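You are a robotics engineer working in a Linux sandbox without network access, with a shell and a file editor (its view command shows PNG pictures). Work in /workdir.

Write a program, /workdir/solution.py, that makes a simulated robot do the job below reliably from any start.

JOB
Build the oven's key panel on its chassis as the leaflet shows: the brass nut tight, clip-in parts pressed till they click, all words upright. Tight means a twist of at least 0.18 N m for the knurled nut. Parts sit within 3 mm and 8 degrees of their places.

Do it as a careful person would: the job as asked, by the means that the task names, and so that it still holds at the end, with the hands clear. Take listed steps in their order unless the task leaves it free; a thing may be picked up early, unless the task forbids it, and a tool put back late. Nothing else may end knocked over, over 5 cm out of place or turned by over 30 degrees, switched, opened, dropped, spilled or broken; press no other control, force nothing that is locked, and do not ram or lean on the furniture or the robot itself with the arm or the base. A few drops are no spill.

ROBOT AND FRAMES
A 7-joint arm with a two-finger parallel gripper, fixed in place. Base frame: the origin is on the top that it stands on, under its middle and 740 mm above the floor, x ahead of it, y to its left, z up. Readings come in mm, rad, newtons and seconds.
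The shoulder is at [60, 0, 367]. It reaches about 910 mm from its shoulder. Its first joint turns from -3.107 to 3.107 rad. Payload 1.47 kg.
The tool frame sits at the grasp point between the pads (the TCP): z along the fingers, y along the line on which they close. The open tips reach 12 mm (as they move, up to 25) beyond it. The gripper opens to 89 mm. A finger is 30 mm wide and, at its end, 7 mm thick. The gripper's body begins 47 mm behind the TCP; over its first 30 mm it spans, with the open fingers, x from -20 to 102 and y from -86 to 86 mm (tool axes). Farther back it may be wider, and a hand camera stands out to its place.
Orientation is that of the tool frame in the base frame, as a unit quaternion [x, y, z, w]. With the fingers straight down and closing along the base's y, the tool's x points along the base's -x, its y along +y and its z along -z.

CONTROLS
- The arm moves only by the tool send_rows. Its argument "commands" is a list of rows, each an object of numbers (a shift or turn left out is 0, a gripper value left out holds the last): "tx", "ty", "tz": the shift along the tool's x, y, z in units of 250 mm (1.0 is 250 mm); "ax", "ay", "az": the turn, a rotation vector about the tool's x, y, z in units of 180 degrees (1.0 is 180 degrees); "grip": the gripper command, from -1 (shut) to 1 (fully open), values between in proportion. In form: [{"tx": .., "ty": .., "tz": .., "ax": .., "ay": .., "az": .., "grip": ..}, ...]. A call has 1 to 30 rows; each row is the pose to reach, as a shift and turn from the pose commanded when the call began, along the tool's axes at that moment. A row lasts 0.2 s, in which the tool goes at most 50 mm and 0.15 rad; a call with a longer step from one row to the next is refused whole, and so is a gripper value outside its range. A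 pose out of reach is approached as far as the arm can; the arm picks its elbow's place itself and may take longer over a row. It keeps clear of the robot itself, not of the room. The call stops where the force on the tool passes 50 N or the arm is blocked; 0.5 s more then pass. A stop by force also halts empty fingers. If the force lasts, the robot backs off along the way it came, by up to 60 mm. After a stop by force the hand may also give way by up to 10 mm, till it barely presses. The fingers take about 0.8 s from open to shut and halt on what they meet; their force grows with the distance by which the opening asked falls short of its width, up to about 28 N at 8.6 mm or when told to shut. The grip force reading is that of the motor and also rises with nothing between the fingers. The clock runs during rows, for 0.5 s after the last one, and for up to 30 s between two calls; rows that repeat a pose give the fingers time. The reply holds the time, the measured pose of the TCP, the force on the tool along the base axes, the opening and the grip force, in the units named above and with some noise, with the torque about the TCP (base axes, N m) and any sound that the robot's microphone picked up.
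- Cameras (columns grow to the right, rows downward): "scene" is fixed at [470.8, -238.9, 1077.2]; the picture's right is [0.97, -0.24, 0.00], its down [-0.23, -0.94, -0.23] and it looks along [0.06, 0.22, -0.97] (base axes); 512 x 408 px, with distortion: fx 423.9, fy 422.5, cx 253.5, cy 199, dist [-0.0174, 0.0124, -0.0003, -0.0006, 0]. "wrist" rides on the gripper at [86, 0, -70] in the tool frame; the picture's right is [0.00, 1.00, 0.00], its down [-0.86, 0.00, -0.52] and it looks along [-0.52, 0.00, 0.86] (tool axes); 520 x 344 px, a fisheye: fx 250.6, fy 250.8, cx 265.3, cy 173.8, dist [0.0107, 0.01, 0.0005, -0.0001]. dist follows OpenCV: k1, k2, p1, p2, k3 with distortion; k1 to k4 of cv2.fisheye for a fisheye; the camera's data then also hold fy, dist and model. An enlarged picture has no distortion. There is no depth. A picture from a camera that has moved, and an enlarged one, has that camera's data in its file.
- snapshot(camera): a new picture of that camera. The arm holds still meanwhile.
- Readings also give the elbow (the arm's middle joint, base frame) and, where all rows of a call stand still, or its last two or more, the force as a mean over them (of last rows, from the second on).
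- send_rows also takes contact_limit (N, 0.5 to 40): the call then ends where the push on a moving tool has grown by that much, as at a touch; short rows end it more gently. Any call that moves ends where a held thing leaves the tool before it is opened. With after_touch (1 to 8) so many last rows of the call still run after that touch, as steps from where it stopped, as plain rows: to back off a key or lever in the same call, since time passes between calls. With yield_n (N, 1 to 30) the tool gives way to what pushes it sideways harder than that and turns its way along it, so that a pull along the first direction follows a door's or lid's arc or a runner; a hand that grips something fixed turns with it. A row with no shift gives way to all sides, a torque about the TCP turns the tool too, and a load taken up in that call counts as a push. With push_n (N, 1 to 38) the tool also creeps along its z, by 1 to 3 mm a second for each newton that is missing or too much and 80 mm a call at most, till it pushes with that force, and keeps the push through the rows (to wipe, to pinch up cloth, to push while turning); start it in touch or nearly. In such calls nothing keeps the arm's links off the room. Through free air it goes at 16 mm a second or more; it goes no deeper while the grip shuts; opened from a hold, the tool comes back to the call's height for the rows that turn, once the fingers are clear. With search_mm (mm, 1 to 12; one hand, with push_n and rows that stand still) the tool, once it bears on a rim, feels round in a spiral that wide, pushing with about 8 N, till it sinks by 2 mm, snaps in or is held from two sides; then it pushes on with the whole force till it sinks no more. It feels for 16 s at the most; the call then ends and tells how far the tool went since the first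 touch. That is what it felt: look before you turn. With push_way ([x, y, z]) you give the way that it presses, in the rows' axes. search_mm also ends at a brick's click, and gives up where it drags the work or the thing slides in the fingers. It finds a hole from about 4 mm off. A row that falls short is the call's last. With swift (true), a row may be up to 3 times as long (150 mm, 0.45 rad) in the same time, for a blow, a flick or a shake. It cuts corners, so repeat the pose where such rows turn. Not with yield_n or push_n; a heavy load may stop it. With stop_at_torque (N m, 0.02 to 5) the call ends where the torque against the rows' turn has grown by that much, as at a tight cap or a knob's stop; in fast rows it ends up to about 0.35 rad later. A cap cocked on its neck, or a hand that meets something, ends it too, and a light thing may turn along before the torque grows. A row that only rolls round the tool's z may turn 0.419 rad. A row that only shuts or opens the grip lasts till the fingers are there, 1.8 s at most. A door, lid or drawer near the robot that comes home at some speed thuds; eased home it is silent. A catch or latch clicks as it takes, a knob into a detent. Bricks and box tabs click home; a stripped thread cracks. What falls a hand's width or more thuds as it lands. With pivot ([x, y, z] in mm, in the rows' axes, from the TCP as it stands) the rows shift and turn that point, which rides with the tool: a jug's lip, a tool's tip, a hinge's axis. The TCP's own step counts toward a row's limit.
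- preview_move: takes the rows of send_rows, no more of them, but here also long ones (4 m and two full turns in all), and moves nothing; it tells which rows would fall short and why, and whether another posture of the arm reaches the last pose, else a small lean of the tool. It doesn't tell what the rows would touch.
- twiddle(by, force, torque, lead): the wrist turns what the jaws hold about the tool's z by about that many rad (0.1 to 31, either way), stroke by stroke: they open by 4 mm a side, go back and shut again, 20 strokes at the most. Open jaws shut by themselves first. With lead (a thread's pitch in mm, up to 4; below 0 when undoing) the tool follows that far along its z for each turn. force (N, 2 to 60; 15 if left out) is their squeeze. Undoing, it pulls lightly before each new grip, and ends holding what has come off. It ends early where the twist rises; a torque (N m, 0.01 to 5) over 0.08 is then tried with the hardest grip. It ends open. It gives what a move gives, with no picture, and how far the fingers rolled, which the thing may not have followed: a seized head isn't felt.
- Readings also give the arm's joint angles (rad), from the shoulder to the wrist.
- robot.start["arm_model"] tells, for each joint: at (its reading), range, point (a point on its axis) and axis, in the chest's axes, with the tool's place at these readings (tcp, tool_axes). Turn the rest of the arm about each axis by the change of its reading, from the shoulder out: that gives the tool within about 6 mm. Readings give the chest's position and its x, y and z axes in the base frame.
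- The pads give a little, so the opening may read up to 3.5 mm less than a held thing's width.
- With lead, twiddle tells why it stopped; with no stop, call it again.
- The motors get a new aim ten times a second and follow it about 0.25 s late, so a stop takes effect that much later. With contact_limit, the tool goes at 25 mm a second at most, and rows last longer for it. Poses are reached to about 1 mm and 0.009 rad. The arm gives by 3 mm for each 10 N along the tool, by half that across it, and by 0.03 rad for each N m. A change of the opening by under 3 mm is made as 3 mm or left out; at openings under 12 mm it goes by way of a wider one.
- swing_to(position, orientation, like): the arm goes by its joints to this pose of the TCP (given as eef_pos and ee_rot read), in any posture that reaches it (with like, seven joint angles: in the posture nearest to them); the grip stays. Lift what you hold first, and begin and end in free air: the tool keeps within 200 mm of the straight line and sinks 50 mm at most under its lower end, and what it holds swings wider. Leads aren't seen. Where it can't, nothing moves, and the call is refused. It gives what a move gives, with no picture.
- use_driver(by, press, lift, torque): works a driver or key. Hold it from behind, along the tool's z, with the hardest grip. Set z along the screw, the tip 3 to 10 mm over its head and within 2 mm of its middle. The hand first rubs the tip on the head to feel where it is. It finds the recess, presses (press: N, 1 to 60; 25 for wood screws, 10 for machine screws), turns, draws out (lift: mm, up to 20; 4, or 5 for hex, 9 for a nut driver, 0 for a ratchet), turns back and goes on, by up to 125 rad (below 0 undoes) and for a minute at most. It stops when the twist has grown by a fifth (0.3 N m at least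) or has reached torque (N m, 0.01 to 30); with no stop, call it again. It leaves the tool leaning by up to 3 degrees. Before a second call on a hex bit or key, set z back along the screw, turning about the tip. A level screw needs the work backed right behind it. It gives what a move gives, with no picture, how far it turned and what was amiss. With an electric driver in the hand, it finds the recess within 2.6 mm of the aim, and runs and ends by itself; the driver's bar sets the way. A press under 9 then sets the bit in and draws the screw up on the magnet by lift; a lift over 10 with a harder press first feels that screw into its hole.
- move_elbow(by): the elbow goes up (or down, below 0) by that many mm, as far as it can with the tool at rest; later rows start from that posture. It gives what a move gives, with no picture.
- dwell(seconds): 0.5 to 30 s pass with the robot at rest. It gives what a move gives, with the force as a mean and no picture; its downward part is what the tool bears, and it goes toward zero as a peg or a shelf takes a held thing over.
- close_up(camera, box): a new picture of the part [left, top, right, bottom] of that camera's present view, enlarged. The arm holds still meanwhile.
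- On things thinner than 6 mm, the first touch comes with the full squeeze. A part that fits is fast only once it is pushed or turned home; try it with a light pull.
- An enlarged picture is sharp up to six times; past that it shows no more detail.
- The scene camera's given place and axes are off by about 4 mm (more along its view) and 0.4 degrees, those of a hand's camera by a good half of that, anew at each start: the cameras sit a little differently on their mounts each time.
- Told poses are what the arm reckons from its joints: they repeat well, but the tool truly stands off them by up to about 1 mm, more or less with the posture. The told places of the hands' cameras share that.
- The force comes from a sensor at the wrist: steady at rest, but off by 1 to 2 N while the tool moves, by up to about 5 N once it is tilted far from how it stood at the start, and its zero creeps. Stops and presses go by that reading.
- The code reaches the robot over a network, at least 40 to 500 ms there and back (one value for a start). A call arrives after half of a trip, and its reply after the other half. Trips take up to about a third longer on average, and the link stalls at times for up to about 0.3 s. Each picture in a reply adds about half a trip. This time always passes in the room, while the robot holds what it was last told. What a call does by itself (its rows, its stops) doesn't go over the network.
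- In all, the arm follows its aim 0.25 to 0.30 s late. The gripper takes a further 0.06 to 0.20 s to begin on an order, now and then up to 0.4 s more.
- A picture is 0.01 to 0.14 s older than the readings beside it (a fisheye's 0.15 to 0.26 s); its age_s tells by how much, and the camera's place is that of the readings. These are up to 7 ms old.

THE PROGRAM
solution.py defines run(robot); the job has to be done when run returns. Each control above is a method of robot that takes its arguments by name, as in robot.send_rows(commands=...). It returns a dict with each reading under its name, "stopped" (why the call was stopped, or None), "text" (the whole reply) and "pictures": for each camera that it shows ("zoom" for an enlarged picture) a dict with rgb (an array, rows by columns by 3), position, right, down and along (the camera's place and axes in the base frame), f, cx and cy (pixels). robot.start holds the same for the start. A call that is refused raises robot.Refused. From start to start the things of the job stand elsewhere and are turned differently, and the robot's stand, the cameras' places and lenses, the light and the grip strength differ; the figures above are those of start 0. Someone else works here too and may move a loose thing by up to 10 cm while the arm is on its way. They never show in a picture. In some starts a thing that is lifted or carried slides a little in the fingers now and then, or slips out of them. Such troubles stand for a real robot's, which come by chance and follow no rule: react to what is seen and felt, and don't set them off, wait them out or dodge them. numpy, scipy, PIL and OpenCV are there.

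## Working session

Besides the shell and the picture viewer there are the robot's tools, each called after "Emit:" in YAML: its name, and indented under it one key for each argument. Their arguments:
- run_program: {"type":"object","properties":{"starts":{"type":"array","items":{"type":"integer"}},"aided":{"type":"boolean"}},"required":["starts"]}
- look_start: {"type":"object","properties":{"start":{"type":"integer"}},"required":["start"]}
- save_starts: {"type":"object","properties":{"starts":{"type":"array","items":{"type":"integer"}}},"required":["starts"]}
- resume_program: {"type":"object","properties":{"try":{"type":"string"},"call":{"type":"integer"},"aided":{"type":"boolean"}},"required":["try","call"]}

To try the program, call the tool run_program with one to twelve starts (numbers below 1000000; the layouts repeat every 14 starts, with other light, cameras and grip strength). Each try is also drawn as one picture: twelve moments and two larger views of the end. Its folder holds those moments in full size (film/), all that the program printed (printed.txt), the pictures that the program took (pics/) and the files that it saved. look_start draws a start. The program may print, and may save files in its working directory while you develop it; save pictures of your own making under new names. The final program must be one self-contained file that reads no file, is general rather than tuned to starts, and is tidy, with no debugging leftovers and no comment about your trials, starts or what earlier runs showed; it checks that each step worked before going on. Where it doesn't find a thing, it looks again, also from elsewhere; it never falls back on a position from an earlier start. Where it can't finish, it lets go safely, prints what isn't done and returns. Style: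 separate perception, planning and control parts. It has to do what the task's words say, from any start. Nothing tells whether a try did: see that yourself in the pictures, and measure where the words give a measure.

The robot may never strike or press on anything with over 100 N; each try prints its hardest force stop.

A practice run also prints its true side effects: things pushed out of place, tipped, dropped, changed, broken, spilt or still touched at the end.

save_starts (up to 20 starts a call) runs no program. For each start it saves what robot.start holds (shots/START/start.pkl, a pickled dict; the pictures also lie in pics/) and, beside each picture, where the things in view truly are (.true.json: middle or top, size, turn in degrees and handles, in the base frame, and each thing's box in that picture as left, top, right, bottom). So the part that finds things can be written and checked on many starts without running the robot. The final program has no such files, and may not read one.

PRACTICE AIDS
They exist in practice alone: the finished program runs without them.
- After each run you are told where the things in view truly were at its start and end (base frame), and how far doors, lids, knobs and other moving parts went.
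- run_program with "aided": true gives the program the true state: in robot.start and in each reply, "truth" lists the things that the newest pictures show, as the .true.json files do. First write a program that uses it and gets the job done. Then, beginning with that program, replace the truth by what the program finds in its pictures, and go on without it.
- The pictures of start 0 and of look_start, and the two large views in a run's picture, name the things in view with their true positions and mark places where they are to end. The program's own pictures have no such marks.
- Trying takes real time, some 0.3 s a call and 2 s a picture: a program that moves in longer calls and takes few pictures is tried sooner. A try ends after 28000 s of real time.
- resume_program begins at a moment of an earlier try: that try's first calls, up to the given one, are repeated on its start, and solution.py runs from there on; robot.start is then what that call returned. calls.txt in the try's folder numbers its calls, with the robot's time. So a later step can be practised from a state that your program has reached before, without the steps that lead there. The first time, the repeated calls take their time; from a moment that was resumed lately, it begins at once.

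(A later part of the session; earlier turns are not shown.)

```bash
cd /workdir; cat src/38_fallen.py src/50_kinematics.py src/52_plan.py
```

```text
def strangeness(part, view, point, table):
    """For each pixel, from 0 to 1, how unlike the part's surface it is."""
    scale = view.pixels_per_mm(point)
    if part.body.coiled:
        grey = view.shade.mean(2)
        detail = cv2.GaussianBlur(grey, (0, 0), max(0.25 * scale, 0.7)) - cv2.GaussianBlur(grey, (0, 0), 0.8 * scale)
        glint = cv2.morphologyEx(np.abs(detail), cv2.MORPH_CLOSE, disc(round(0.7 * scale)))
        return 1 - np.clip(cv2.morphologyEx(glint, cv2.MORPH_OPEN, disc(round(2.5 * scale))) / 0.35, 0, 1)
    small = cv2.resize(view.rgb, None, fx=0.5, fy=0.5, interpolation=cv2.INTER_AREA)
    miss = np.clip((colour_misses(part, small, table, 12) - 0.1) / 0.35, 0, 1)
    return cv2.resize(np.float32(miss), tuple(view.size))


def directions(step, turn):
    """Unit vectors about a step apart, over the azimuths up to a turn; the axes are among them."""
    for polar in np.linspace(0, np.pi, 2 * round(np.pi / 2 / step) + 1):
        count = max(4 * round(turn * np.sin(polar) / step / 4), 1)
        yield from (heading(turn * k / count) * np.sin(polar) + UP * np.cos(polar) for k in range(count))


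@lru_cache(maxsize=None)
def outlooks(body, count=44):
    """Directions in a body's frame, and for each its edges as seen from there: points, spans, outward normals, shares."""
    towards, tables = np.array(list(directions(0.26, 2 * np.pi))), []
    for toward in towards:
        edges = body.shape.seen_from(body.centre + 220 * unit(toward + 0.01))
        share = np.cumsum(edges.weight * np.linalg.norm(edges.span, axis=1))
        edges = edges.pick(np.searchsorted(share, share[-1] * (np.arange(count) + 0.5) / count))
        rim = edges.outline & ~body.solid.hides(edges.points + 1.5 * edges.out - 100 * toward, body.centre + 1e4 * toward)
        tables.append(np.c_[edges.points - body.centre, edges.span, edges.out, rim / max(rim.sum(), 1)])
    return towards, np.array(tables)


@lru_cache(maxsize=None)
def turns_of(body):
    """Rotations spread over all the ways in which a body can lie."""
    spin = 2 * np.pi / max(24, 2 * round(max(body.size) / 4))
    tilts = [turn_between(up, UP) for up in directions(0.26, 0.0 if body.round else np.pi)]
    return np.array([(pose(turn=(0, 0, yaw)) @ tilt)[:3, :3] for tilt in tilts for yaw in np.arange(0, 2 * np.pi, spin)])


def lookalikes(body, view, strange, centres, step, bins=12):
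    """How like the body a view is for each of its turns and about each of some nearby centres: (scores, column of each centre)."""
    middle, eye = centres.mean(0), view.pose[:3, 3]
    distance, plane = np.linalg.norm(eye - middle), shifted(turn_between(UP, unit(eye - middle)), middle)
    cells = lambda points: np.round(points[..., :2] * distance / (distance - points[..., 2:]) / step).astype(int)
    spots, columns = np.unique(cells(apply(inverse(plane), centres)), axis=0, return_inverse=True)
    half = int(0.62 * np.linalg.norm(body.size) / step) + 3
    line = np.arange(-np.abs(spots).max() - half, np.abs(spots).max() + half + 0.6, 0.5) * step
    flat, shown = view.flat(plane, line, line, cv2.GaussianBlur(np.dstack([view.shade, strange]), (0, 0), 0.2 * step * view.pixels_per_mm(middle)))
    grain = grain_of(flat[..., :3], 1.3) * shown[..., None]
    layers = [np.maximum(grain @ np.float32([np.cos(twice), np.sin(twice)]), 0) for twice in np.arange(bins) * 2 * np.pi / bins]
    layers = np.dstack(layers + [np.where(shown, flat[..., 3], 0.7)])[::2, ::2]
    turns, (towards, tables) = plane[:3, :3].T @ turns_of(body), outlooks(body)
    table = tables[np.argmax(turns[:, 2] @ towards.T, axis=1)]
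    points, spans, outs = (table[..., k:k + 3] @ turns.transpose(0, 2, 1) for k in (0, 3, 6))
    normals = np.round(np.arctan2(spans[..., 0], -spans[..., 1]) / np.pi * bins).astype(int) % bins
    index = lambda points, layer: (cells(points) @ (1, len(layers))) * (bins + 1) + layer
    places = np.c_[index(points, normals), index(points + 1.3 * step * outs, bins), index(points - 1.3 * step * outs, bins)]
    weights = np.c_[np.full(normals.shape, 1 / normals.shape[1]), 0.3 * table[..., 9], -0.6 * table[..., 9]]
    used, places = np.unique(places, return_inverse=True)
    templates = sparse.csr_matrix((np.float32(weights.ravel()), places.ravel(), np.arange(len(turns) + 1) * weights.shape[1]))
    origins = ((spots + np.abs(spots).max() + half) @ (1, len(layers))) * (bins + 1)
    return templates @ np.float32(layers).ravel()[used[:, None] + origins], columns.ravel()


def glimpses(part, views, point, reach, scene, each=5):
    """Poses in which a part may lie near a point, each with how well all the views bear it out."""
    body, turns, tile = part.body, turns_of(part.body), 52
    step, strange = max(1.3, max(body.size) / 26), [strangeness(part, view, point, scene.table) for view in views]
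    if body.round:
        heights = body.size[0] / 2 * np.hypot(turns[:, 2, 0], turns[:, 2, 1]) + body.size[2] / 2 * np.abs(turns[:, 2, 2])
    else:
        heights = np.abs(turns[:, 2]) @ body.size / 2
    level = np.abs(turns[:, 2]).max(1) > 0.999
    line = np.arange(-tile / 2, tile / 2, step)
    for middle in point * (1, 1, 0) + grid(reach + 0.3 * tile, tile):
        centres = middle + np.array(list(itertools.product(line, line, np.arange(heights.min(), 62, step))))
        gaps = clearance(scene.things(part), centres[:, None], 0.0, reach=60.0, floor=False)
        centres = centres[(gaps > 1.5) & (np.minimum(gaps, centres[:, 2]) < heights.max() + step)]
        if len(centres) < 9:
            continue
        seen = [lookalikes(body, view, image, centres, step) for view, image in zip(views, strange)]
        likely = np.argsort(-sum(scores.max(0)[columns] for scores, columns in seen))[:400]
        joint = sum(scores[:, columns[likely]] for scores, columns in seen) / len(views)
        lift = centres[likely, 2] - heights[:, None]
        joint += 0.04 * (level[:, None] & (np.abs(lift) < step)) - (lift < -step)
        for _ in range(each):
            row, column = np.unravel_index(np.argmax(joint), joint.shape)
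            place = pose(centres[likely[column]], Rotation.from_matrix(turns[row]).as_rotvec()) @ pose(-body.centre)
            yield joint[row, column], place
            alike = np.einsum("nij,ij->n", turns, turns[row]) > 1 + 2 * np.cos(0.3)
            joint[np.ix_(alike, np.linalg.norm(centres[likely] - centres[likely[column]], axis=1) < 2.1 * step)] = -1


def weigh(part, views, fit, scene, covers):
    """A sighting from a fit to several views: edges, colour and print count for it, a clash with other things against it."""
    body, place = part.body, fit.pose
    inner = apply(place, np.r_[body.outline(-1.0, body.deck - 1), body.outline(-0.25 * body.size[1], body.size[2] / 3)])
    clash = np.mean(clearance(scene.things(part), inner[:, None], 0.0, floor=False) < -0.8) + np.mean(inner[:, 2] < -0.8)
    quality = fit.score * min(1.0, fit.seen / 0.7) - np.median([surface_miss(part, view, place, scene.table) for view in views])
    quality += 0.03 * place[2, 2] - 1.5 * clash * (scene.over_seat(part, place) is None)
    if body.hollow:
        upturned = place @ body.flip if place[2, 2] > 0 else place
        bore = np.median([mark_match(hole_mark(7.5), view, upturned, body.hollow)[0] for view in views])
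        quality -= max(place[2, 2] * (bore - 0.45), 0)
    if part.mark is None:
        return Sighting(part, place, quality, True)
    top, matches = apply(place, [2 * body.centre]), []
    for view in views:
        eye = view.pose[:3, 3]
        hidden = any(shape.hides(apply(inverse(T), top), apply(inverse(T), eye), 0.5)[0] for shape, T in covers)
        if unit(eye - top[0]) @ place[:3, 2] > 0.3 and not hidden:
            upright, turned = mark_match(part.mark, view, place, body.size[2])
            matches.append(upright - max(turned - upright, 0) if part.worded else upright)
    best = max(matches, default=0.45)
    return Sighting(part, place, quality + 0.5 * (min(best, 0.8) - 0.5), best > 0.58)


def find_fallen(part, views, point, reach, scene):
    """The likeliest pose of a part that lies any way round near a point."""
    body, things = part.body, scene.things(part)
    slack = (3, 3, 3, 0.15, 0.15, 0.002 if body.round else 0.15)
    rough = sorted(glimpses(part, views, point, reach, scene), key=lambda pair: -pair[0])
    wide = max(5, round(0.06 * max(body.size) * views[0].pixels_per_mm(point)))

    def settle(place, rounds):
        near = [(shape, T) for shape, T in things if shape.gap(apply(inverse(T) @ place, [body.centre]))[0] < 70]
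        return weigh(part, views, refine(body.shape, views, place, slack, near, rounds), scene, near)

    quality = lambda sighting: sighting.quality
    guesses = [place for _, place in rough[:16]]
    if np.linalg.norm((scene.seat(part)[:3, 3] - point)[:2]) < reach:
        guesses += [shifted(scene.seat(part), lift * UP) for lift in np.arange(0, body.entry, 3.0)]
    found = [settle(place, ((wide, wide / 2), (4, 2), (3, 1.5))) for place in guesses]
    quarters = (0, 2) if body.round else (0, 1, 2, 3)
    for sighting in sorted(found, key=quality)[-2:]:
        for quarter, half in itertools.product(quarters, (0, 1) if part.worded else (0,)):
            found.append(settle(sighting.pose @ body.rolled((quarter * np.pi / 2, 0, 0)) @ body.rolled((0, 0, half * np.pi)),
                                ((6, 3), (4, 2), (3, 1.5))))
    best = max(found, key=quality)
    nudges = [pose(sign * 3 * axis) for axis in np.eye(3) for sign in (-1, 1)]
    nudges += [body.rolled(sign * 0.12 * axis) for axis in np.eye(3)[:2] for sign in (-1, 1)]
    best = max([best] + [settle(best.pose @ nudge, ((5, 2.5), (3, 1.5), (3, 1.5))) for nudge in nudges], key=quality)
    place, lying = body.tidied(best.pose), body.on_face(best.pose)
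    rests = np.abs(apply(place, body.corners()) - apply(lying, body.corners()))[:, 2].max() < 2.8
    return Sighting(part, lying if rests else place, best.quality, best.legible)


# =============================================================================
# Planning: what the arm reaches, what the hand would meet, and how to take a part
# =============================================================================

class Kinematics:
    """The arm's joints, from the model that the robot gives at the start."""

    # Joint angles to start from, and the joint that keeps its angle. The first posture has the elbow up. Two turn
    # the wrist outward, which lets the hand come close to the robot's stand, and two swing the elbow aside.
    POSTURES = [((0, 0.4, 0, 2.0, 0, 0.8, 0), 2), ((0, 0.4, 0, 2.9, 2.5, 0.1, 0), 4), ((0, 0.4, 0, 2.9, -2.5, 0.1, 0), 4),
                ((0, 0.4, 0.7, 2.0, 0, 0.8, 0), 2), ((0, 0.4, -0.7, 2.0, 0, 0.8, 0), 2)]

    def __init__(self, start):
        model = start["arm_model"]
        chest = pose(start["chest position"])
        chest[:3, :3] = np.transpose(start["chest axes"])
        self.zero, self.limits = np.array(model["at"]), np.array(model["range"])
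        self.points, self.axes = apply(chest, model["point"]), unit(model["axis"]) @ chest[:3, :3].T
        self.tool = pose(apply(chest, model["tcp"]))
        self.tool[:3, :3] = chest[:3, :3] @ Rotation.from_matrix(np.transpose(model["tool_axes"])).as_matrix()

    def forward(self, joints):
        """Tool poses, joint points and joint axes for rows of joint angles."""
        T = np.tile(np.eye(4), (len(joints), 1, 1))
        points, axes = [], []
        for point, axis, angle in zip(self.points, self.axes, (joints - self.zero).T):
            points.append(T[:, :3, :3] @ point + T[:, :3, 3])
            axes.append(T[:, :3, :3] @ axis)
            step = np.tile(np.eye(4), (len(joints), 1, 1))
            step[:, :3, :3] = Rotation.from_rotvec(angle[:, None] * axis).as_matrix()
            step[:, :3, 3] = point - step[:, :3, :3] @ point
            T = T @ step
        return T @ self.tool, np.stack(points, 1), np.stack(axes, 1)

    def solve(self, goals, posture=0):
        """Joint angles for tool poses in one of the postures, and whether each is reached with something to spare."""
        goals = np.reshape(goals, (-1, 4, 4))
        wrist = goals[:, :3, 3] - 200 * goals[:, :3, 2] - self.points[0]
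        seed, kept = self.POSTURES[posture]
        joints = np.tile(np.array(seed, float), (len(goals), 1))
        azimuth = np.arctan2(wrist[:, 1], wrist[:, 0])
        joints[:, 0] = azimuth - 0.7 * joints[:, 2]
        joints[:, 6] = wrap(azimuth - joints[:, 4] - np.arctan2(goals[:, 1, 1], goals[:, 0, 1]) + np.pi / 2)
        joints, within = self.follow(goals, joints, kept)
        return joints, within & (np.abs(joints[:, 1] - seed[1]) < (0.6 if kept == 4 else 1.6))

    def follow(self, goals, joints, kept=None):
        """Like solve, but from given joint angles."""
        joints, free = joints.copy(), np.arange(7) != kept
        for _ in range(30):
            tools, points, axes = self.forward(joints)
            turn = Rotation.from_matrix(goals[:, :3, :3] @ tools[:, :3, :3].transpose(0, 2, 1)).as_rotvec()
            miss = np.c_[goals[:, :3, 3] - tools[:, :3, 3], 300 * turn]
            if np.abs(miss).max() < 0.05:
                break
            slopes = np.concatenate([np.cross(axes, tools[:, None, :3, 3] - points), 300 * axes], 2)[:, free]
            step = np.linalg.solve(slopes @ slopes.transpose(0, 2, 1) + 100 * np.eye(free.sum()), slopes @ miss[..., None])[..., 0]
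            joints[:, free] += step / np.maximum(np.abs(step).max(1, keepdims=True) / 0.5, 1)
        joints[:, 6] = wrap(joints[:, 6])
        shoulder, elbow, wrist = points[:, 1], points[:, 3], points[:, 5]
        length = lambda v: np.linalg.norm(v, axis=1)
        spare = length(elbow - shoulder) + length(wrist - elbow) - length(wrist - shoulder)
        within = ((joints > self.limits[:, 0] + 0.08) & (joints < self.limits[:, 1] - 0.08)).all(1)
        return joints, within & (length(miss) < 1.0) & (spare > 8)

    def trace(self, path, joints):
        """Joint angles along a path of tool poses, with the elbow up where it can be; None where the arm can't follow."""
        rows = [joints]
        for goal in path:
            for seed, kept in ((rows[-1] * (1, 1, 0.8, 1, 1, 1, 1), 2), (rows[-1], None)):
                (angles,), (within,) = self.follow(goal[None], seed[None], kept)
                if within and np.abs(angles - rows[-1]).max() < 0.6:
                    rows.append(angles)
                    break
            else:
                return None
        return np.array(rows[1:])


STANDOFF = 75.0    # how far back along the fingers a reach begins and ends
CARRY_HEIGHT = 30.0    # of a carried part over the table; the tallest loose part passes under it


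def clearance(things, points, pads, reach=12.0, floor=True):
    """For each row of points, how far it keeps from the things, less each point's pad; reach at the most."""
    pads = np.broadcast_to(pads, points.shape[:-1])
    gaps = np.minimum(points[..., 2] - pads + 3.0 if floor else pads + reach, reach)
< truncated lines 239-370 >
...58, 5)):
        turn = tool_pose(apply(place, body.centre), np.arctan2(across[0], -across[1]), 0, -np.arcsin(across[2]))
        turn = turn @ pose(turn=(0, pitch, 0))
        held = inverse(turn) @ place
        contact = apply(held, face)[:, ::2]
        tips = np.array(list(itertools.product(np.arange(-18, 19, 2.0), contact[:, 1].min() + 4.5 * 1.12 ** np.arange(15))))
        from_tips = contact - tips[:, None]
        bite = ((np.abs(from_tips[..., 0]) < 14) & (from_tips[..., 1] < -2.5)).sum(1)
        corners = np.insert(tips, 1, 0, axis=1)[:, None] + box_corners((-15, -width / 2 - 9, 0), (15, width / 2 + 9, 0))[::2]
        costs, ways = np.full(len(tips), np.inf), [None] * len(tips)
        for *landing, cost in landings(body, held):
            better = (apply(landing[0] @ inverse(held), corners)[..., 2].min(1) > 1.0) & (cost < costs)
            costs[better], ways = cost, [landing if new else old for new, old in zip(better, ways)]
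        costs += 100 / np.maximum(bite, 1) + 0.05 * np.abs(tips[:, 0]) + 2 * abs(pitch) + 4 * abs(across[2])
        for index in np.nonzero((bite >= 10) & (apply(turn, corners)[..., 2].min(1) > 1.2) & (costs < np.inf))[0]:
            hold = inverse(held) @ pose((tips[index, 0], 0, tips[index, 1] - tip_reach(width)))
            for gap, gap_cost in ((4, 0), (2, 1.5)):
                yield Grasp(place, hold, (width, width + 1), min(width + 2 * gap, FULL_OPENING), False, costs[index] + gap_cost, ways[index])


class Planner:
    REGRASP_COST = 10.0
    EASY_ROOM = 3.5

    def __init__(self, kinematics, scene):
        self.kinematics, self.scene = kinematics, scene

    def hand_room(self, tool, opening, things, backs=(0, 12, 28, 50, STANDOFF)):
        """The least clearance of the hand on its way along the fingers to a pose."""
        points, pads = hand_points(round(opening), 3.5)
        return clearance(things, carried(np.array([backed(tool, by) for by in backs]), points), pads).min()

    def arm_room(self, joints, opening, things, load=()):
        """The clearance of the hand, its load and the forearm for rows of joint angles."""
        tools, centres, _ = self.kinematics.forward(joints)
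        points, pads = hand_points(round(opening), 8.0)
        points, pads = np.r_[points, np.reshape(load, (-1, 3))], np.r_[pads, np.zeros(len(load))]
        ends = [centres[:, 3], centres[:, 5], tools[:, :3, 3] - 150 * tools[:, :3, 2]]
        links = np.stack([a + (b - a) * share for a, b in zip(ends, ends[1:]) for share in (0.25, 0.5, 0.75, 1)], 1)
        return np.minimum(clearance(things, carried(tools, points), pads), clearance(things, links, np.full(8, 55.0)))

    def reachable(self, tools):
        """Joint angles at the standoffs of tool poses, and the first posture (or -1) that gets from there to each pose."""
        ends = np.reshape([(backed(tool, STANDOFF), tool) for tool in tools], (-1, 2, 4, 4))
        found, postures = np.zeros((len(ends), 7)), np.full(len(ends), -1)
        for posture, (_, kept) in enumerate(self.kinematics.POSTURES):
            left = (postures < 0) & (np.linalg.norm(ends[:, 1, :2, 3], axis=1) < (330 if kept == 4 else 760 if posture else np.inf))
            if left.any():
                joints, within = self.kinematics.solve(ends[left], posture)
                found[left] = joints[::2]
                postures[left] = np.where(within[::2] & within[1::2] & (np.abs(joints[::2] - joints[1::2]).max(1) < 1.0), posture, -1)
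        return found, postures

    def suits_seat(self, part, hold, width):
        """Whether a part held so can be put home and let go, even if the hand is a little off along the part."""
        tool, things = self.scene.seat(part) @ hold, self.scene.things(part)
        return all(self.hand_room(tool @ pose((off, 0, 0)), opening, things, (0,)) > 0.6
                   for off in (-2, 2) for opening in (width, width + RELEASE))

    def grasps(self, part, place):
        """Every grasp of a part at a pose, before the room and the arm's reach are considered."""
        body = part.body
        if not stands(place):
            for turn, axis, side in itertools.product(np.arange(0, np.pi, np.pi / 12) if body.round else (0,), range(3), (1, -1)):
                turned = body.tidied(place) @ flat_pose(0, 0, 0, turn)
                if abs(turned[2, axis]) < 0.55 and not (body.round and (axis == 0 or axis == 2 and turn)):
                    yield from rescues(body, turned, axis, side)
            return
        turns = np.arange(0, 2 * np.pi, np.pi / 12) - yaw_of(place) if body.round else (0, np.pi)
        for hold, widths, suits, cost in holds_for(body):
            suits = suits and self.suits_seat(part, hold, widths[0])
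            for turn, (gap, gap_cost) in itertools.product(turns, ((5, 0), (3, 0.7), (1.8, 2))):
                turned = flat_pose(0, 0, 0, turn)
                direct = suits and not (part.worded and turn)
                frames = (place, turned @ hold) if part.worded else (place @ turned, hold)
                yield Grasp(*frames, widths, min(widths[1] + 2 * gap, FULL_OPENING), direct,
                            cost + gap_cost + self.REGRASP_COST * (not direct))

    def grasp(self, part, joints_now, biases=(), spare=0.8):
        """The best grasp of a loose part; biases are (tool pose, cost) pairs for grasps that are turned like that pose."""
        things, best = self.scene.things(part), None
        grasps = list(self.grasps(part, self.scene.loose[part]))
        for grasp, (tool, cost) in itertools.product(grasps, biases):
            grasp.cost += cost * (np.vdot(tool[:3, :3], grasp.tool[:3, :3]) > 1 + 2 * np.cos(0.2))
        grasps.sort(key=lambda grasp: grasp.cost)
        for first in range(0, len(grasps), 150):
            if best and grasps[first].cost > best.cost:
                break
            tips = np.array([apply(grasp.tool, tip_points(round(grasp.opening))) for grasp in grasps[first:first + 150]])
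            batch = list(itertools.compress(grasps[first:first + 150], clearance(things, tips, 0.0, 2.0) > spare))
            for grasp, joints, posture in zip(batch, *self.reachable([grasp.tool for grasp in batch])):
                grasp.joints = joints
                grasp.cost += 0.5 * np.abs(joints - joints_now).max() + 2 * np.clip(abs(joints[4]) - 0.8, 0, 1)
                grasp.cost += (posture > 0) * (1 + self.REGRASP_COST * grasp.direct)
                grasp.direct &= posture == 0
                if posture < 0 or (best and grasp.cost >= best.cost) or self.hand_room(grasp.tool, grasp.opening, things, (0,)) < spare:
                    continue
                room = min(self.hand_room(grasp.tool, grasp.opening, things), self.arm_room(joints[None], grasp.opening, things)[0])
                grasp.cost += max(4.0 - room, 0) ** 2
                lands = grasp.direct or self.hand_room(grasp.landing[0] @ grasp.hold, grasp.parting, [], (0,)) > self.EASY_ROOM
                if room > spare and lands and (not best or grasp.cost < best.cost):
                    best = grasp
        return best

    def rest_spots(self, part, grasp, near):
        """Free spots of the table where a held part can be set down and then taken the way it is fitted, the best first."""
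        scene, (let_go, lying) = self.scene, grasp.landing
        things, radius = scene.things(part), np.hypot(*part.body.size[:2]) / 2
        spots = np.array(list(itertools.product(np.arange(-270, 271, 15.0), np.arange(-165, 141, 15.0), [0])))
        across = np.sign(spots[:, 0]) != np.sign(apply(inverse(scene.chassis), near)[0])
        spots = apply(scene.chassis, spots) * (1, 1, 0)
        room = clearance(things, spots[:, None] + UP * [[6], [106]], np.zeros(2), 200.0, floor=False) - radius
        awkward = np.abs(np.linalg.norm(spots[:, :2] - self.kinematics.points[0, :2], axis=1) - 490) - 120
        costs = np.linalg.norm(spots - near, axis=1) / 100 + 2 * across - np.minimum(room, 35) / 12 + np.maximum(awkward, 0) / 20
        following = (after for after in sorted(self.grasps(part, lying), key=lambda after: after.cost)
                     if self.hand_room(after.tool, after.opening, []) > self.EASY_ROOM)
        following = list(itertools.islice(following, 1 if stands(lying) else 12))
        tools = np.array([let_go @ grasp.hold] + [after.tool for after in following])
        openings = [grasp.parting] + [after.opening for after in following]
        turns = yaw_of(grasp.tool) - yaw_of(tools[0]) + np.pi / 6 * np.array(sorted(range(-5, 7), key=abs))
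        for spot in spots[[index for index in np.argsort(costs) if room[index] > 10 and scene.from_edge(spots[index]) > 60]]:
            for frame in (flat_pose(*spot, turn) for turn in turns):
                easy = self.easy(frame @ tools, openings, things)
                if next(easy) and any(easy):
                    yield frame
                    break

    def easy(self, tools, openings, things):
        """For one tool pose after the other, whether it is reached with a straight wrist and with room to spare."""
        for tool, opening, joints, posture in zip(tools, openings, *self.reachable(tools)):
            yield (posture == 0 and abs(joints[4]) < 1.0 and abs(joints[6]) < 2.4
                   and self.hand_room(tool, opening, things) > self.EASY_ROOM
                   and self.arm_room(joints[None], opening, things)[0] > self.EASY_ROOM)

    def vias(self, part, start, goal):
        """Points to go by, the best first: ways that are short and pass little over things or along the table's edge."""
        vias = apply(self.scene.chassis, list(itertools.product(np.arange(-300, 301, 25.0), np.arange(-175, 151, 25.0), [0])))
        vias = np.r_[vias, [(start + goal) / 2]] * (1, 1, 0)
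        shares, costs = (np.arange(10)[:, None] + 0.5) / 10, 0
        for end in (start * (1, 1, 0), goal * (1, 1, 0)):
            points = (vias[:, None] + shares * (end - vias[:, None])).reshape(-1, 3)
            gaps = clearance(self.scene.things(part), points[:, None] + UP * [[6], [85]], part.body.size[1] / 2, floor=False)
            risk = 2.5 * np.clip(1 - gaps / 12, 0, 1) + 4 * np.clip(1 - self.scene.from_edge(points) / 70, 0, 1)
            costs = costs + np.linalg.norm(end - vias, axis=1) * (1 + risk.reshape(len(vias), -1).mean(1))
        for _ in range(6):
            via = vias[np.argmin(costs)]
            costs = costs + 1000 * (np.linalg.norm(vias - via, axis=1) < 55)
            yield via

    def low_path(self, part, grasp, start, via, goal, turn, at_via):
        """Tool poses that take a held part by a via just over what stands on the way, turning it before or at the via."""
        body, centre = part.body, lambda place: apply(place, part.body.centre) * (1, 1, 0)
        tilt = turn_of(inverse(start) @ flat_pose(0, 0, 0, -turn) @ goal)
        stops = [(centre(start), 0), (via, 0 if at_via else 1), (via, 1), (centre(goal), 1)]
        places = [start]
        for (a, first), (b, last) in zip(stops, stops[1:]):
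            count = int(np.ceil(max(np.linalg.norm(b - a) / 24, (last - first) * (abs(turn) + np.linalg.norm(tilt)) / 0.135)))
            for share in np.arange(1, count + 1) / max(count, 1):
                done = first + share * (last - first)
                lying = body.on_ground(flat_pose(0, 0, 0, done * turn) @ start @ pose(turn=done * tilt))
                places.append(shifted(lying, a + share * (b - a) + CARRY_HEIGHT * UP))
        places[0] = shifted(body.on_ground(start), centre(start) + CARRY_HEIGHT * UP)
        points = np.r_[body.skin(), apply(grasp.hold, hand_points(round(grasp.widths[0]), 8.0)[0])]
        lifts = np.arange(0, 56, 5.0)
        tried = carried(np.array([shifted(place, lift * UP) for place in places for lift in lifts]), points)
        clear = clearance(self.scene.things(part, fixtures=False), tried, 0.0, floor=False).reshape(len(places), -1) > 7.5
        needed = ndimage.maximum_filter1d(np.where(clear.any(1), lifts[np.argmax(clear, 1)], lifts[-1]), 3)
        needed[0], needed[-1] = max(needed[0], start[2, 3] - places[0][2, 3]), max(needed[-1], goal[2, 3] - places[-1][2, 3])
        return np.array([shifted(place, lift * UP) @ grasp.hold for place, lift in zip(places, needed)] + [goal @ grasp.hold])

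    def carry(self, part, grasp, joints, start, goal):
        """A low path for a held part that the arm can follow from its present joint angles, or None."""
        things, load = self.scene.things(part), apply(inverse(grasp.hold), part.body.skin())
        turn = wrap(np.arctan2(*(goal @ grasp.hold)[1::-1, 1]) - np.arctan2(*(start @ grasp.hold)[1::-1, 1]))
        for via, at_via in itertools.product(self.vias(part, start[:3, 3], goal[:3, 3]), (False, True)):
            for way in (turn, turn - 2 * np.pi * np.sign(turn)):
                path = self.low_path(part, grasp, start, via, goal, way, at_via)
                angles = self.kinematics.trace(path, joints)
                if angles is not None:
                    room = self.arm_room(np.r_[joints[None], angles], grasp.widths[0], things, load)
                    if room[1:-1].min() > min(room[0] - 1, 5):
                        return path
                    break
        return None

    def raised(self, joints):
        """Joint angles for a few places above the tool, some of them drawn towards the middle of the arm's reach."""
        tool = self.kinematics.forward(joints[None])[0][0]
        out = np.r_[tool[:2, 3] - self.kinematics.points[0, :2], 0]
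        goals = [shifted(tool, up * UP + unit(out) * np.clip(470 - np.linalg.norm(out), -by, by))
                 for up, by in ((60, 0), (90, 50), (130, 110), (140, 0), (220, 200), (240, 0))]
        found, within = self.kinematics.follow(np.array(goals), np.tile(joints, (len(goals), 1)))
        return [[]] + [[angles] for angles in found[within]]

    def route(self, start, goal, opening, things, load=()):
        """Rows of joint angles that lead from the start to the goal, clear of the things."""
        middle = list(self.kinematics.solve(tool_pose(apply(self.scene.chassis, (0, -60, 280)), 0.0))[0])
        ways = [first + between + last for between in ([], middle) for first in self.raised(start) for last in self.raised(goal)]
        best = (-6.0, None)
        for way in sorted(ways, key=len):
            ends = np.array([start, *way, goal])
            path = np.concatenate([np.linspace(a, b, int(np.abs(b - a).max() / 0.06) + 2) for a, b in zip(ends, ends[1:])])
            room = self.arm_room(path, opening, things, load)
            heights = self.kinematics.forward(path)[0][:, 2, 3]
            sag = min(heights[0], heights[-1], 150.0) - heights.min()
            spare = room.min() - min(room[0], room[-1], 10.0) - max(sag - 8, 0) / 8
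            if spare > best[0] and room.min() > min(room[0], room[-1], 0.0) - 1:
                best = (spare, ends[1:])
            if spare > -1.0:
                break
        return best[1]
```

```bash
cd /workdir; grep -n -B14 -A12 "jaws did not" runs/024_start73/trace.txt | cut -c1-230; echo ------; grep -n -B22 -A6 "thud" runs/024_start78/trace.txt | cut -c1-230
```

```text
145-114 send_rows insert/let_go t=212.9 p=[450.1, 146.7, 94.6] F=[-0.5, 0.0, -0.4] T=[0.0, -0.07, 0.0] o=52.0 g=0 
146-115 close_up #32 insert/confirm switch board
147-  done 0.90 1.00 [ 0.3  -0.18  0.3 ] [-0.05 -0.01  0.85]
148-116 send_rows insert/confirm t=213.9 p=[449.8, 146.6, 124.7] F=[-0.1, -0.2, 0.0] T=[0.03, 0.0, 0.0] o=52.0 g=0 
149-== state 2 display board call 116
150-117 send_rows persist/take t=216.1 p=[450.2, 146.7, 124.6] F=[-0.2, 0.2, -0.1] T=[-0.04, -0.01, 0.0] o=38.0 g=0 
151-118 swing_to  <genexpr>/leg t=220.3 p=[191.3, -26.0, 160.7] F=[0.4, -0.3, -0.5] T=[0.04, 0.08, -0.02] o=38.0 g=0 
152-119 swing_to  <genexpr>/leg t=221.5 p=[191.1, -25.4, 100.4] F=[0.2, 0.0, 0.0] T=[0.0, 0.03, 0.0] o=38.0 g=0 
153-120 send_rows persist/take t=222.9 p=[174.7, -25.5, 56.0] F=[0.3, 0.3, 0.1] T=[-0.05, 0.05, 0.03] o=38.0 g=0 
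154-121 close_up #33 take/sight display board
155-  sight display board  q 0.69 True [-0.94 -0.21] 0.2 at [166.96 -25.92   0.08]
156-grasp display board direct False cost 11.6 open 38 [-0.91  0.49  0.96  2.67  2.5  -0.65 -2.47]
157-122 send_rows take/close_on t=225.0 p=[167.2, -25.4, 38.4] F=[0.6, 0.1, 0.0] T=[-0.01, 0.09, 0.01] o=38.0 g=0 ["out of reach, approached as far as the arm can: row 5 (row 5: the arm would meet the robot's body; short by 3.0 mm
158-123 send_rows take/close_on t=225.9 p=[167.4, -25.4, 38.5] F=[0.4, 0.2, 0.0] T=[-0.02, 0.06, 0.01] o=38.0 g=0 
159:!! display board: the jaws did not get it
160-124 send_rows persist/withdraw t=227.3 p=[193.2, -25.6, 108.7] F=[-0.2, 0.4, -0.1] T=[-0.06, -0.02, 0.02] o=38.0 g=0 
161-125 swing_to  <genexpr>/leg t=232.7 p=[237.4, -26.2, 131.8] F=[0.0, 0.4, -0.2] T=[-0.04, 0.04, 0.05] o=38.0 g=0 
162-126 swing_to  <genexpr>/leg t=233.7 p=[238.3, -26.0, 71.1] F=[-0.1, 0.9, -0.6] T=[-0.07, 0.07, 0.11] o=38.0 g=0 
163-127 send_rows persist/take t=235.1 p=[198.1, -26.0, 44.2] F=[0.1, 0.1, -0.4] T=[-0.01, 0.07, 0.01] o=38.0 g=0 
164-128 close_up #34 take/sight display board
165-  sight display board  q 0.63 True [0.04 0.03] 0.1 at [166.99 -25.88   0.08]
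166-grasp display board direct False cost 11.9 open 38 [-0.85  0.7   0.7   2.39 -0.48  1.29 -2.78]
167-129 send_rows take/close_on t=237.6 p=[175.9, -26.0, 28.3] F=[-0.1, 0.1, -1.0] T=[-0.01, 0.12, 0.02] o=38.0 g=0 
168-130 send_rows take/close_on t=238.8 p=[175.9, -26.0, 28.3] F=[0.0, 0.4, -0.7] T=[-0.03, 0.11, 0.06] o=28.1 g=28 
169-131 send_rows take/close_on t=239.9 p=[176.0, -25.8, 43.6] F=[-0.4, 0.0, -0.9] T=[0.0, 0.07, 0.0] o=28.1 g=28 
170-  carry (24, '492 mm', 'top 45') [-0.87  0.71  0.61  2.56 -0.58  1.12 -2.73]
171-132 send_rows set_down/carry t=246.4 p=[659.9, -45.6, 57.9] F=[-0.1, 0.5, -0.5] T=[-0.01, -0.01, -0.01] o=28.1 g=28 
------
576-401 dwell     go/rest t=812.2 p=[686.5, 17.8, 127.7] F=[-0.3, 0.5, -0.3] T=[-0.05, -0.03, 0.0] o=88.9 g=0 
577-402 close_up #87 look_for/hunt black cap
578-403 swing_to  <genexpr>/leg t=815.0 p=[648.8, 56.5, 128.0] F=[0.0, 0.8, -0.7] T=[-0.1, 0.0, 0.0] o=88.9 g=0 
579-404 dwell     go/rest t=816.1 p=[649.0, 56.2, 127.9] F=[-0.1, 0.9, -0.4] T=[-0.11, -0.01, 0.0] o=88.9 g=0 
580-405 close_up #88 look_for/hunt black cap
581-406 swing_to  <genexpr>/leg t=821.8 p=[614.6, 2.1, 128.0] F=[0.1, 0.8, -0.4] T=[-0.1, 0.02, -0.01] o=88.9 g=0 
582-407 dwell     go/rest t=823.0 p=[614.5, 2.4, 127.8] F=[0.1, 0.8, -0.4] T=[-0.09, 0.02, -0.01] o=88.9 g=0 
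583-408 close_up #89 look_for/hunt black cap
584-  hunt black cap 4 at [648.71  18.2   18.  ] q 0.83 True centre [677.   -23.23  10.  ] up [ 1. -0.  0.]
585-look_for black cap [681.45 -29.87  10.  ] up [ 1. -0.  0.] True
586-409 send_rows persist/take t=834.6 p=[614.5, 2.4, 127.8] F=[0.1, 0.7, -0.4] T=[-0.07, 0.01, -0.01] o=22.0 g=0 
587-410 swing_to  <genexpr>/leg t=840.4 p=[659.7, 2.7, 103.3] F=[0.1, 1.3, 0.2] T=[-0.15, 0.03, -0.03] o=22.0 g=0 
588-411 send_rows persist/take t=841.9 p=[666.4, -8.0, 57.0] F=[-0.2, 1.2, 0.1] T=[-0.16, -0.02, -0.02] o=22.0 g=0 
589-grasp black cap direct False cost 7.4 open 22 [ 0.05  0.68  0.    1.81 -0.43  0.56 -1.75]
590-412 send_rows take/close_on t=843.9 p=[671.0, -14.2, 31.2] F=[-0.1, 1.0, 0.0] T=[-0.12, 0.0, -0.01] o=22.0 g=0 
591-413 send_rows take/close_on t=845.2 p=[670.9, -14.1, 31.3] F=[0.1, 0.6, -0.1] T=[-0.09, 0.01, -0.01] o=14.1 g=28 
592-414 send_rows take/close_on t=846.4 p=[670.5, -14.0, 45.4] F=[0.2, 0.8, -0.6] T=[-0.1, 0.03, -0.01] o=14.1 g=28 
593-  carry None [ 0.02  0.84 -0.01  1.72 -0.46  0.49 -1.74]
594-415 send_rows carry/withdraw t=859.5 p=[670.3, -13.8, 120.1] F=[0.0, 1.0, -0.2] T=[-0.14, 0.0, -0.01] o=14.1 g=28 
595-  carry None [-0.01  0.67  0.04  1.76 -0.43  0.61 -1.8 ]
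596-416 send_rows carry/withdraw t=863.5 p=[670.2, -13.9, 195.4] F=[0.0, 0.9, -0.7] T=[-0.13, -0.02, -0.02] o=14.1 g=28 
597-417 REFUSED <genexpr>/leg swing_to was refused: it found no way there; nothing moved
598:418 swing_to  <genexpr>/leg t=866.6 p=[685.6, 39.7, 122.0] F=[-0.9, 2.0, -1.1] T=[-0.25, -0.09, 0.01] o=0.0 g=23 STOP ['heard: thud', 'stopped: the held thing left the tool; the commanded pose is now the measured one']
599-!! black cap: the arm was stopped on its way: the held thing left the tool; the commanded pose is now the measured one
600-419 send_rows persist/withdraw t=868.1 p=[686.3, 38.0, 198.6] F=[0.2, 1.1, 0.6] T=[-0.07, 0.04, -0.03] o=0.0 g=23 
601-420 send_rows look_for/look_for t=870.0 p=[686.6, 37.9, 198.7] F=[0.2, 1.5, 0.6] T=[-0.12, 0.05, -0.05] o=88.9 g=0 
602-421 swing_to  <genexpr>/leg t=872.8 p=[680.6, -20.2, 127.8] F=[0.2, 0.8, -0.4] T=[-0.09, 0.03, 0.01] o=88.9 g=0 
603-422 dwell     go/rest t=874.0 p=[680.6, -19.7, 127.6] F=[-0.1, 0.9, -0.5] T=[-0.1, 0.0, -0.01] o=88.9 g=0 
604-423 close_up #90 look_for/hunt black cap
--
688-500 close_up #118 hunt/hunt black cap
689-501 swing_to  <genexpr>/leg t=1003.8 p=[811.7, 9.1, 133.8] F=[-0.2, 0.3, -0.2] T=[-0.04, -0.02, 0.0] o=88.9 g=0 
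690-502 dwell     go/rest t=1005.1 p=[811.7, 9.1, 133.7] F=[-0.4, 0.6, 0.2] T=[-0.07, -0.04, 0.0] o=88.9 g=0 
691-503 close_up #119 hunt/hunt black cap
692-504 swing_to  <genexpr>/leg t=1008.0 p=[796.7, -11.6, 132.1] F=[0.3, 0.6, -0.9] T=[-0.02, 0.03, 0.0] o=88.9 g=0 
693-505 dwell     go/rest t=1009.2 p=[796.7, -11.4, 132.0] F=[0.5, 0.3, -0.9] T=[0.02, 0.06, 0.02] o=88.9 g=0 
694-506 close_up #120 hunt/hunt black cap
695-507 swing_to  <genexpr>/leg t=1015.1 p=[772.1, -6.8, 128.2] F=[-0.3, 0.6, -0.8] T=[-0.07, -0.03, -0.01] o=88.9 g=0 
696-508 dwell     go/rest t=1016.3 p=[771.8, -6.6, 127.7] F=[-0.5, 0.6, -0.7] T=[-0.06, -0.08, -0.02] o=88.9 g=0 
697-509 close_up #121 hunt/hunt black cap
698-  hunt black cap 4 at [806.01   9.32  18.  ] q 0.74 False centre [807.6    5.03   8.  ] up [ 0.  0. -1.]
699-look_for black cap [807.6    5.03  16.  ] up [ 0.  0. -1.] False
700-510 send_rows persist/take t=1021.1 p=[771.8, -6.6, 127.7] F=[-0.5, 0.3, -0.7] T=[-0.02, -0.06, -0.01] o=28.4 g=0 
701-511 swing_to  <genexpr>/leg t=1027.7 p=[778.6, 20.9, 102.3] F=[-0.1, 1.2, -1.2] T=[-0.18, -0.05, -0.03] o=28.4 g=0 
702-512 send_rows persist/take t=1029.2 p=[788.9, 15.6, 55.6] F=[0.0, 0.8, -0.1] T=[-0.09, 0.0, -0.01] o=28.4 g=0 
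703-grasp black cap direct False cost 33.7 open 28 [ 0.06  1.    0.    1.25 -0.22  0.68 -2.43]
704-513 send_rows take/close_on t=1031.1 p=[795.4, 11.9, 29.9] F=[0.1, 1.1, -0.3] T=[-0.13, 0.01, -0.02] o=28.4 g=0 
705-514 send_rows take/close_on t=1032.4 p=[795.4, 11.8, 29.6] F=[-0.2, 1.0, -0.3] T=[-0.12, -0.02, -0.01] o=20.0 g=28 
706-515 send_rows take/close_on t=1033.5 p=[795.7, 12.0, 45.2] F=[-0.1, 0.9, -0.7] T=[-0.13, -0.02, -0.02] o=20.0 g=28 
707-  carry (26, '156 mm', 'top 47') [ 0.03  1.2   0.03  1.04 -0.26  0.68 -2.43]
708-516 send_rows set_down/carry t=1052.8 p=[700.5, 46.0, 57.2] F=[-0.5, 0.1, -1.6] T=[0.21, -0.01, -0.05] o=20.0 g=28 
709-517 send_rows set_down/feel t=1057.2 p=[700.8, 45.9, 27.0] F=[0.1, 0.0, -0.7] T=[0.21, 0.04, 0.03] o=20.0 g=28 STOP 
710:  >> touch [124.5  -26.93 -25.75] [ 0.6 -0.1  0.9] ['snap', 'thud']
711-518 send_rows persist/set_down t=1058.3 p=[700.8, 45.9, 26.8] F=[-0.2, 0.0, -1.1] T=[0.15, 0.01, -0.02] o=29.9 g=0 
712-519 send_rows persist/set_down t=1060.0 p=[702.3, -20.5, 62.2] F=[-0.3, 0.0, -0.8] T=[0.12, -0.01, -0.02] o=29.9 g=0 
713-520 send_rows look_for/look_for t=1061.5 p=[702.3, -20.3, 62.1] F=[-0.2, 0.2, -0.9] T=[0.12, 0.01, -0.02] o=88.9 g=0 
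714-521 swing_to  <genexpr>/leg t=1066.5 p=[700.0, 18.8, 127.6] F=[0.0, 0.9, -0.4] T=[-0.12, 0.02, 0.01] o=88.9 g=0 
715-522 dwell     go/rest t=1067.7 p=[700.1, 18.8, 127.5] F=[0.0, 0.7, -0.8] T=[-0.08, 0.01, 0.0] o=88.9 g=0 
716-523 close_up #122 look_for/hunt black cap
717-524 swing_to  <genexpr>/leg t=1070.6 p=[737.9, 55.3, 127.8] F=[0.1, 0.7, -0.6] T=[-0.08, 0.02, 0.02] o=88.9 g=0 
718-525 dwell     go/rest t=1071.7 p=[737.9, 55.1, 128.0] F=[0.0, 0.8, -0.5] T=[-0.1, 0.03, 0.02] o=88.9 g=0 
719-526 close_up #123 look_for/hunt black cap
720-527 swing_to  <genexpr>/leg t=1074.5 p=[700.4, 94.2, 127.8] F=[-0.6, 0.8, -0.6] T=[-0.11, -0.07, 0.03] o=88.9 g=0 
721-528 dwell     go/rest t=1075.7 p=[700.5, 93.9, 127.9] F=[-0.4, 1.0, -0.5] T=[-0.14, -0.04, 0.02] o=88.9 g=0 
722-529 close_up #124 look_for/hunt black cap
723-530 swing_to  <genexpr>/leg t=1081.4 p=[666.4, 39.7, 127.3] F=[0.3, 1.7, -0.3] T=[-0.23, 0.06, -0.02] o=88.9 g=0 
724-531 dwell     go/rest t=1082.6 p=[666.2, 39.8, 127.4] F=[-0.1, 1.6, -0.6] T=[-0.22, -0.02, -0.01] o=88.9 g=0 
725-532 close_up #125 look_for/hunt black cap
726-  hunt black cap 4 at [700.27  55.84  18.  ] q 0.87 True centre [700.45  61.76   7.  ] up [0. 1. 0.]
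727-look_for black cap [700.68  53.76   7.  ] up [0. 1. 0.] True
728-533 send_rows persist/take t=1092.5 p=[666.2, 39.8, 127.3] F=[-0.1, 1.4, -0.6] T=[-0.2, 0.0, 0.0] o=27.5 g=0 
729-534 swing_to  <genexpr>/leg t=1097.8 p=[699.9, 93.5, 102.0] F=[-0.4, 1.3, 0.0] T=[-0.17, -0.05, 0.03] o=27.5 g=0 
730-535 send_rows persist/take t=1099.3 p=[699.3, 80.9, 55.5] F=[-0.3, 1.3, -0.2] T=[-0.18, -0.03, 0.03] o=27.5 g=0 
731-grasp black cap direct False cost 8.2 open 28 [ 0.22  0.93  0.    1.32 -0.31  0.97 -1.19]
732-536 send_rows take/close_on t=1101.4 p=[700.2, 73.5, 29.0] F=[-0.5, 0.9, -0.4] T=[-0.13, -0.05, 0.03] o=27.5 g=0 
733-537 send_rows take/close_on t=1102.8 p=[700.3, 73.8, 29.3] F=[-0.6, 1.2, 0.2] T=[-0.16, -0.08, 0.04] o=20.0 g=28 
734-538 send_rows take/close_on t=1104.0 p=[699.7, 73.6, 43.9] F=[-0.5, 1.4, -0.2] T=[-0.18, -0.07, 0.03] o=20.0 g=27 
735-  carry (39, '134 mm', 'top 37') [ 0.18  1.03  0.01  1.3  -0.35  0.88 -1.18]
736-539 send_rows set_down/carry t=1122.1 p=[699.2, 16.9, 61.4] F=[-0.5, 1.6, 0.2] T=[-0.1, -0.03, -0.04] o=20.0 g=28 
737-540 send_rows set_down/carry t=1125.4 p=[714.6, -52.3, 56.7] F=[-0.7, 1.7, 0.4] T=[-0.02, -0.03, 0.1] o=20.0 g=28 
738-541 send_rows set_down/feel t=1130.0 p=[714.6, -52.7, 25.3] F=[-0.6, 1.6, 0.5] T=[-0.14, -0.03, 0.09] o=20.0 g=27 STOP 
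739:  >> touch [ 139.07 -152.79  -35.29] [ 0.1 -0.1  0.1] ['snap', 'thud']
740-542 send_rows persist/set_down t=1131.4 p=[714.5, -52.7, 25.2] F=[-0.6, 1.6, -0.1] T=[-0.08, -0.04, 0.09] o=29.9 g=0 
741-543 send_rows persist/set_down t=1132.9 p=[712.8, 13.7, 60.3] F=[-0.8, 1.2, 0.0] T=[-0.04, -0.04, 0.12] o=29.9 g=0 
742-544 send_rows look_for/look_for t=1134.5 p=[712.8, 14.0, 60.3] F=[-0.7, 1.3, 0.1] T=[-0.03, -0.05, 0.11] o=88.9 g=0 
743-545 swing_to  <genexpr>/leg t=1137.7 p=[714.9, -108.6, 186.9] F=[-0.1, 0.6, -0.2] T=[-0.07, -0.01, 0.01] o=88.9 g=0 
744-546 swing_to  <genexpr>/leg t=1138.7 p=[715.8, -108.8, 127.5] F=[0.0, 0.6, -0.4] T=[-0.07, 0.0, -0.02] o=88.9 g=0 
745-547 dwell     go/rest t=1139.9 p=[714.8, -108.7, 127.0] F=[0.2, 0.6, -0.4] T=[-0.08, 0.04, 0.02] o=88.9 g=0 
```

```bash
cd /workdir; sed -n 1,135p src/52_plan.py
```

```text
STANDOFF = 75.0    # how far back along the fingers a reach begins and ends
CARRY_HEIGHT = 30.0    # of a carried part over the table; the tallest loose part passes under it


def clearance(things, points, pads, reach=12.0, floor=True):
    """For each row of points, how far it keeps from the things, less each point's pad; reach at the most."""
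    pads = np.broadcast_to(pads, points.shape[:-1])
    gaps = np.minimum(points[..., 2] - pads + 3.0 if floor else pads + reach, reach)
    grow, low, high = reach + pads.max(), points.min((0, 1)), points.max((0, 1))
    for shape, place in things:
        corners = apply(place, box_corners(*shape.bounds))
        first, last = corners.min(0) - grow, corners.max(0) + grow
        if (first < high).all() and (last > low).all():
            near = points[..., 2] < last[2]
            near[near] = ((points[near] > first) & (points[near] < last)).all(-1)
            if near.any():
                gaps[near] = np.minimum(gaps[near], shape.gap(apply(inverse(place), points[near])) - pads[near])
    return gaps.min(-1)


@lru_cache(maxsize=None)
def hand_points(opening, step):
    """Points over the hand, each with the room that it needs."""
    fingers, palm = finger_shape(opening).skin(step), palm_shape(opening).skin(20.0)
    return np.r_[fingers, palm], np.r_[np.zeros(len(fingers)), np.full(len(palm), 4.0)]


@lru_cache(maxsize=None)
def tip_points(opening):
    """Points round the ends of the fingers."""
    sides = (opening / 2, opening / 2 + 7, -opening / 2, -opening / 2 - 7)
    return np.array(list(itertools.product(np.linspace(-15, 15, 7), sides, [tip_reach(opening)])))


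def carried(tools, points):
    return points @ tools[:, :3, :3].transpose(0, 2, 1) + tools[:, None, :3, 3]


def backed(tool, by):
    return tool @ pose((0, 0, -by))


@dataclass
class Grasp:
    place: np.ndarray            # the part's pose
    hold: np.ndarray             # the tool's pose in the part's frame
    widths: tuple                # the least and the most that the shut jaws may read
    opening: float
    direct: bool                 # the part can be fitted as it is held
    cost: float
    landing: tuple = (np.eye(4), np.eye(4))    # on a spot of the table: its pose as it is let go, and as it comes to lie
    joints: np.ndarray = None    # of the arm at the standoff

    @property
    def tool(self):
        return self.place @ self.hold

    @property
    def parting(self):
        """The opening that lets the part go on the table."""
        return min(self.widths[1] + 9, FULL_OPENING)


def hold_on(body, across, pitch, offset, tips):
    """A hold across the body's width (0) or length (1), or None where the pads would get too little of it."""
    width, length = body.size[1 - across], body.size[across]
    turn = tool_pose((0, 0, 0), across * np.pi / 2, pitch)
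    tip = tip_reach(width)
    height = tips - apply(turn, [(-15, 0, tip), (15, 0, tip)])[:, 2].min()
    pad = apply(turn, list(itertools.product(np.arange(-14, 15.0), [0], tip - np.arange(2.5, 25)))) + height * UP
    pad = pad[pad[:, 2] < body.deck][:, [across, 2]]
    if len(pad) == 0:
        return None
    middle = pad[:, 0].mean() - offset
    bite = pad[np.abs(pad[:, 0] - middle) < (1.5 if body.round else length / 2 - 2)]
    if len(bite) < (8 if body.round else 24) or np.ptp(bite[:, 1]) < 2.0:
        return None
    return shifted(turn, height * UP - middle * heading(across * np.pi / 2))


def settled(hold):
    """A hold as it is once the pads have turned the part square to them and centred it."""
    hold = flat_pose(0, 0, 0, -wrap(np.arctan2(hold[1, 1], hold[0, 1]), np.pi / 2)) @ hold
    return hold @ pose((0, inverse(hold)[1, 3] + 4 * hold[2, 1], 0))


@lru_cache(maxsize=None)
def holds_for(body):
    """The ways to hold a body: (hold, least and most width between the pads, whether it suits the fitting, cost)."""
    holds = []
    heights = sorted({body.tips, 2.0, max(body.deck - 5.5, 2.0)})
    for across, pitch, offset, tips in itertools.product(
            (0,) if body.round else (0, 1), (0, 15, 25, 35, 45, 55, -12, -20), (0, -4, 4, -8, 8, -12, 12, -16, 16), heights):
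        width, hold = body.size[1 - across], hold_on(body, across, np.radians(pitch), offset, tips)
        if hold is None or width > FULL_OPENING - 4:
            continue
        suits = across == 0 and pitch == 0 and abs(offset) <= 4 and tips >= body.tips
        cost = 0.3 * abs(offset) + abs(pitch) / 12 + 0.5 * across + (0.4 * (tips - body.tips) if suits else 0.15 * tips)
        holds.append((hold, (width, width), suits, cost))
        if offset == 0 and tips == 2.0 and width > 20:
            holds += [(*askew, False, cost + extra) for *askew, extra in askew_holds(body, hold, across)]
    return holds


def askew_holds(body, hold, across):
    """For tight corners: the hand leans towards one finger, or is turned against the part's sides."""
    width = body.size[1 - across]
    tip = tip_reach(width)
    for lean, twist in itertools.product(np.radians((0, 7, -7)), np.radians((0,) if body.round else (0, 15, -15, 30, -30))):
        span = (width + 30 * abs(np.sin(twist))) / np.cos(twist) + 12 * abs(lean)
        bites = abs(lean) * (span + 10) < body.size[2] - 7 and (span * abs(np.sin(twist)) + 30 < max(body.size[:2]) or not twist)
        if (lean or twist) and bites and span < FULL_OPENING - 4:
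            leaning = shifted(hold @ pose((0, 0, tip), (lean, 0, 0)) @ pose((0, 0, -tip)), abs(lean) * (span / 2 + 10) * UP)
            yield flat_pose(0, 0, 0, twist) @ leaning, (body.head[1 - across], span), 40 * abs(lean) + 12 * abs(twist)


def landings(body, held):
    """Ways to put down a body that lies so in the tool frame: (its pose as it is let go, as it comes to lie, cost).

    It may be let go on an edge, if it is sure to fall from there on one of its faces.
    """
    for pitch in np.radians(np.arange(-30, 63, 4)):
        let_go = body.on_ground(tool_pose((0, 0, 0), 0, pitch) @ held)
        lying = body.on_face(let_go)
        rising = np.abs(let_go[2, :3])
        _, beside, face = np.argsort(rising)
        tilt, tipping = np.arccos(min(rising[face], 1.0)), np.arctan2(body.size[beside], body.size[face])
        if tilt < np.clip(tipping - 0.11, 0.06, 0.6):
            quarter_turns = 1 - round(lying[2, 2])
            yield let_go, lying, 25 * quarter_turns + 8 * (tilt / tipping) ** 2 + 4 * tilt + 2 * abs(pitch)


def rescues(body, place, axis, side):
```

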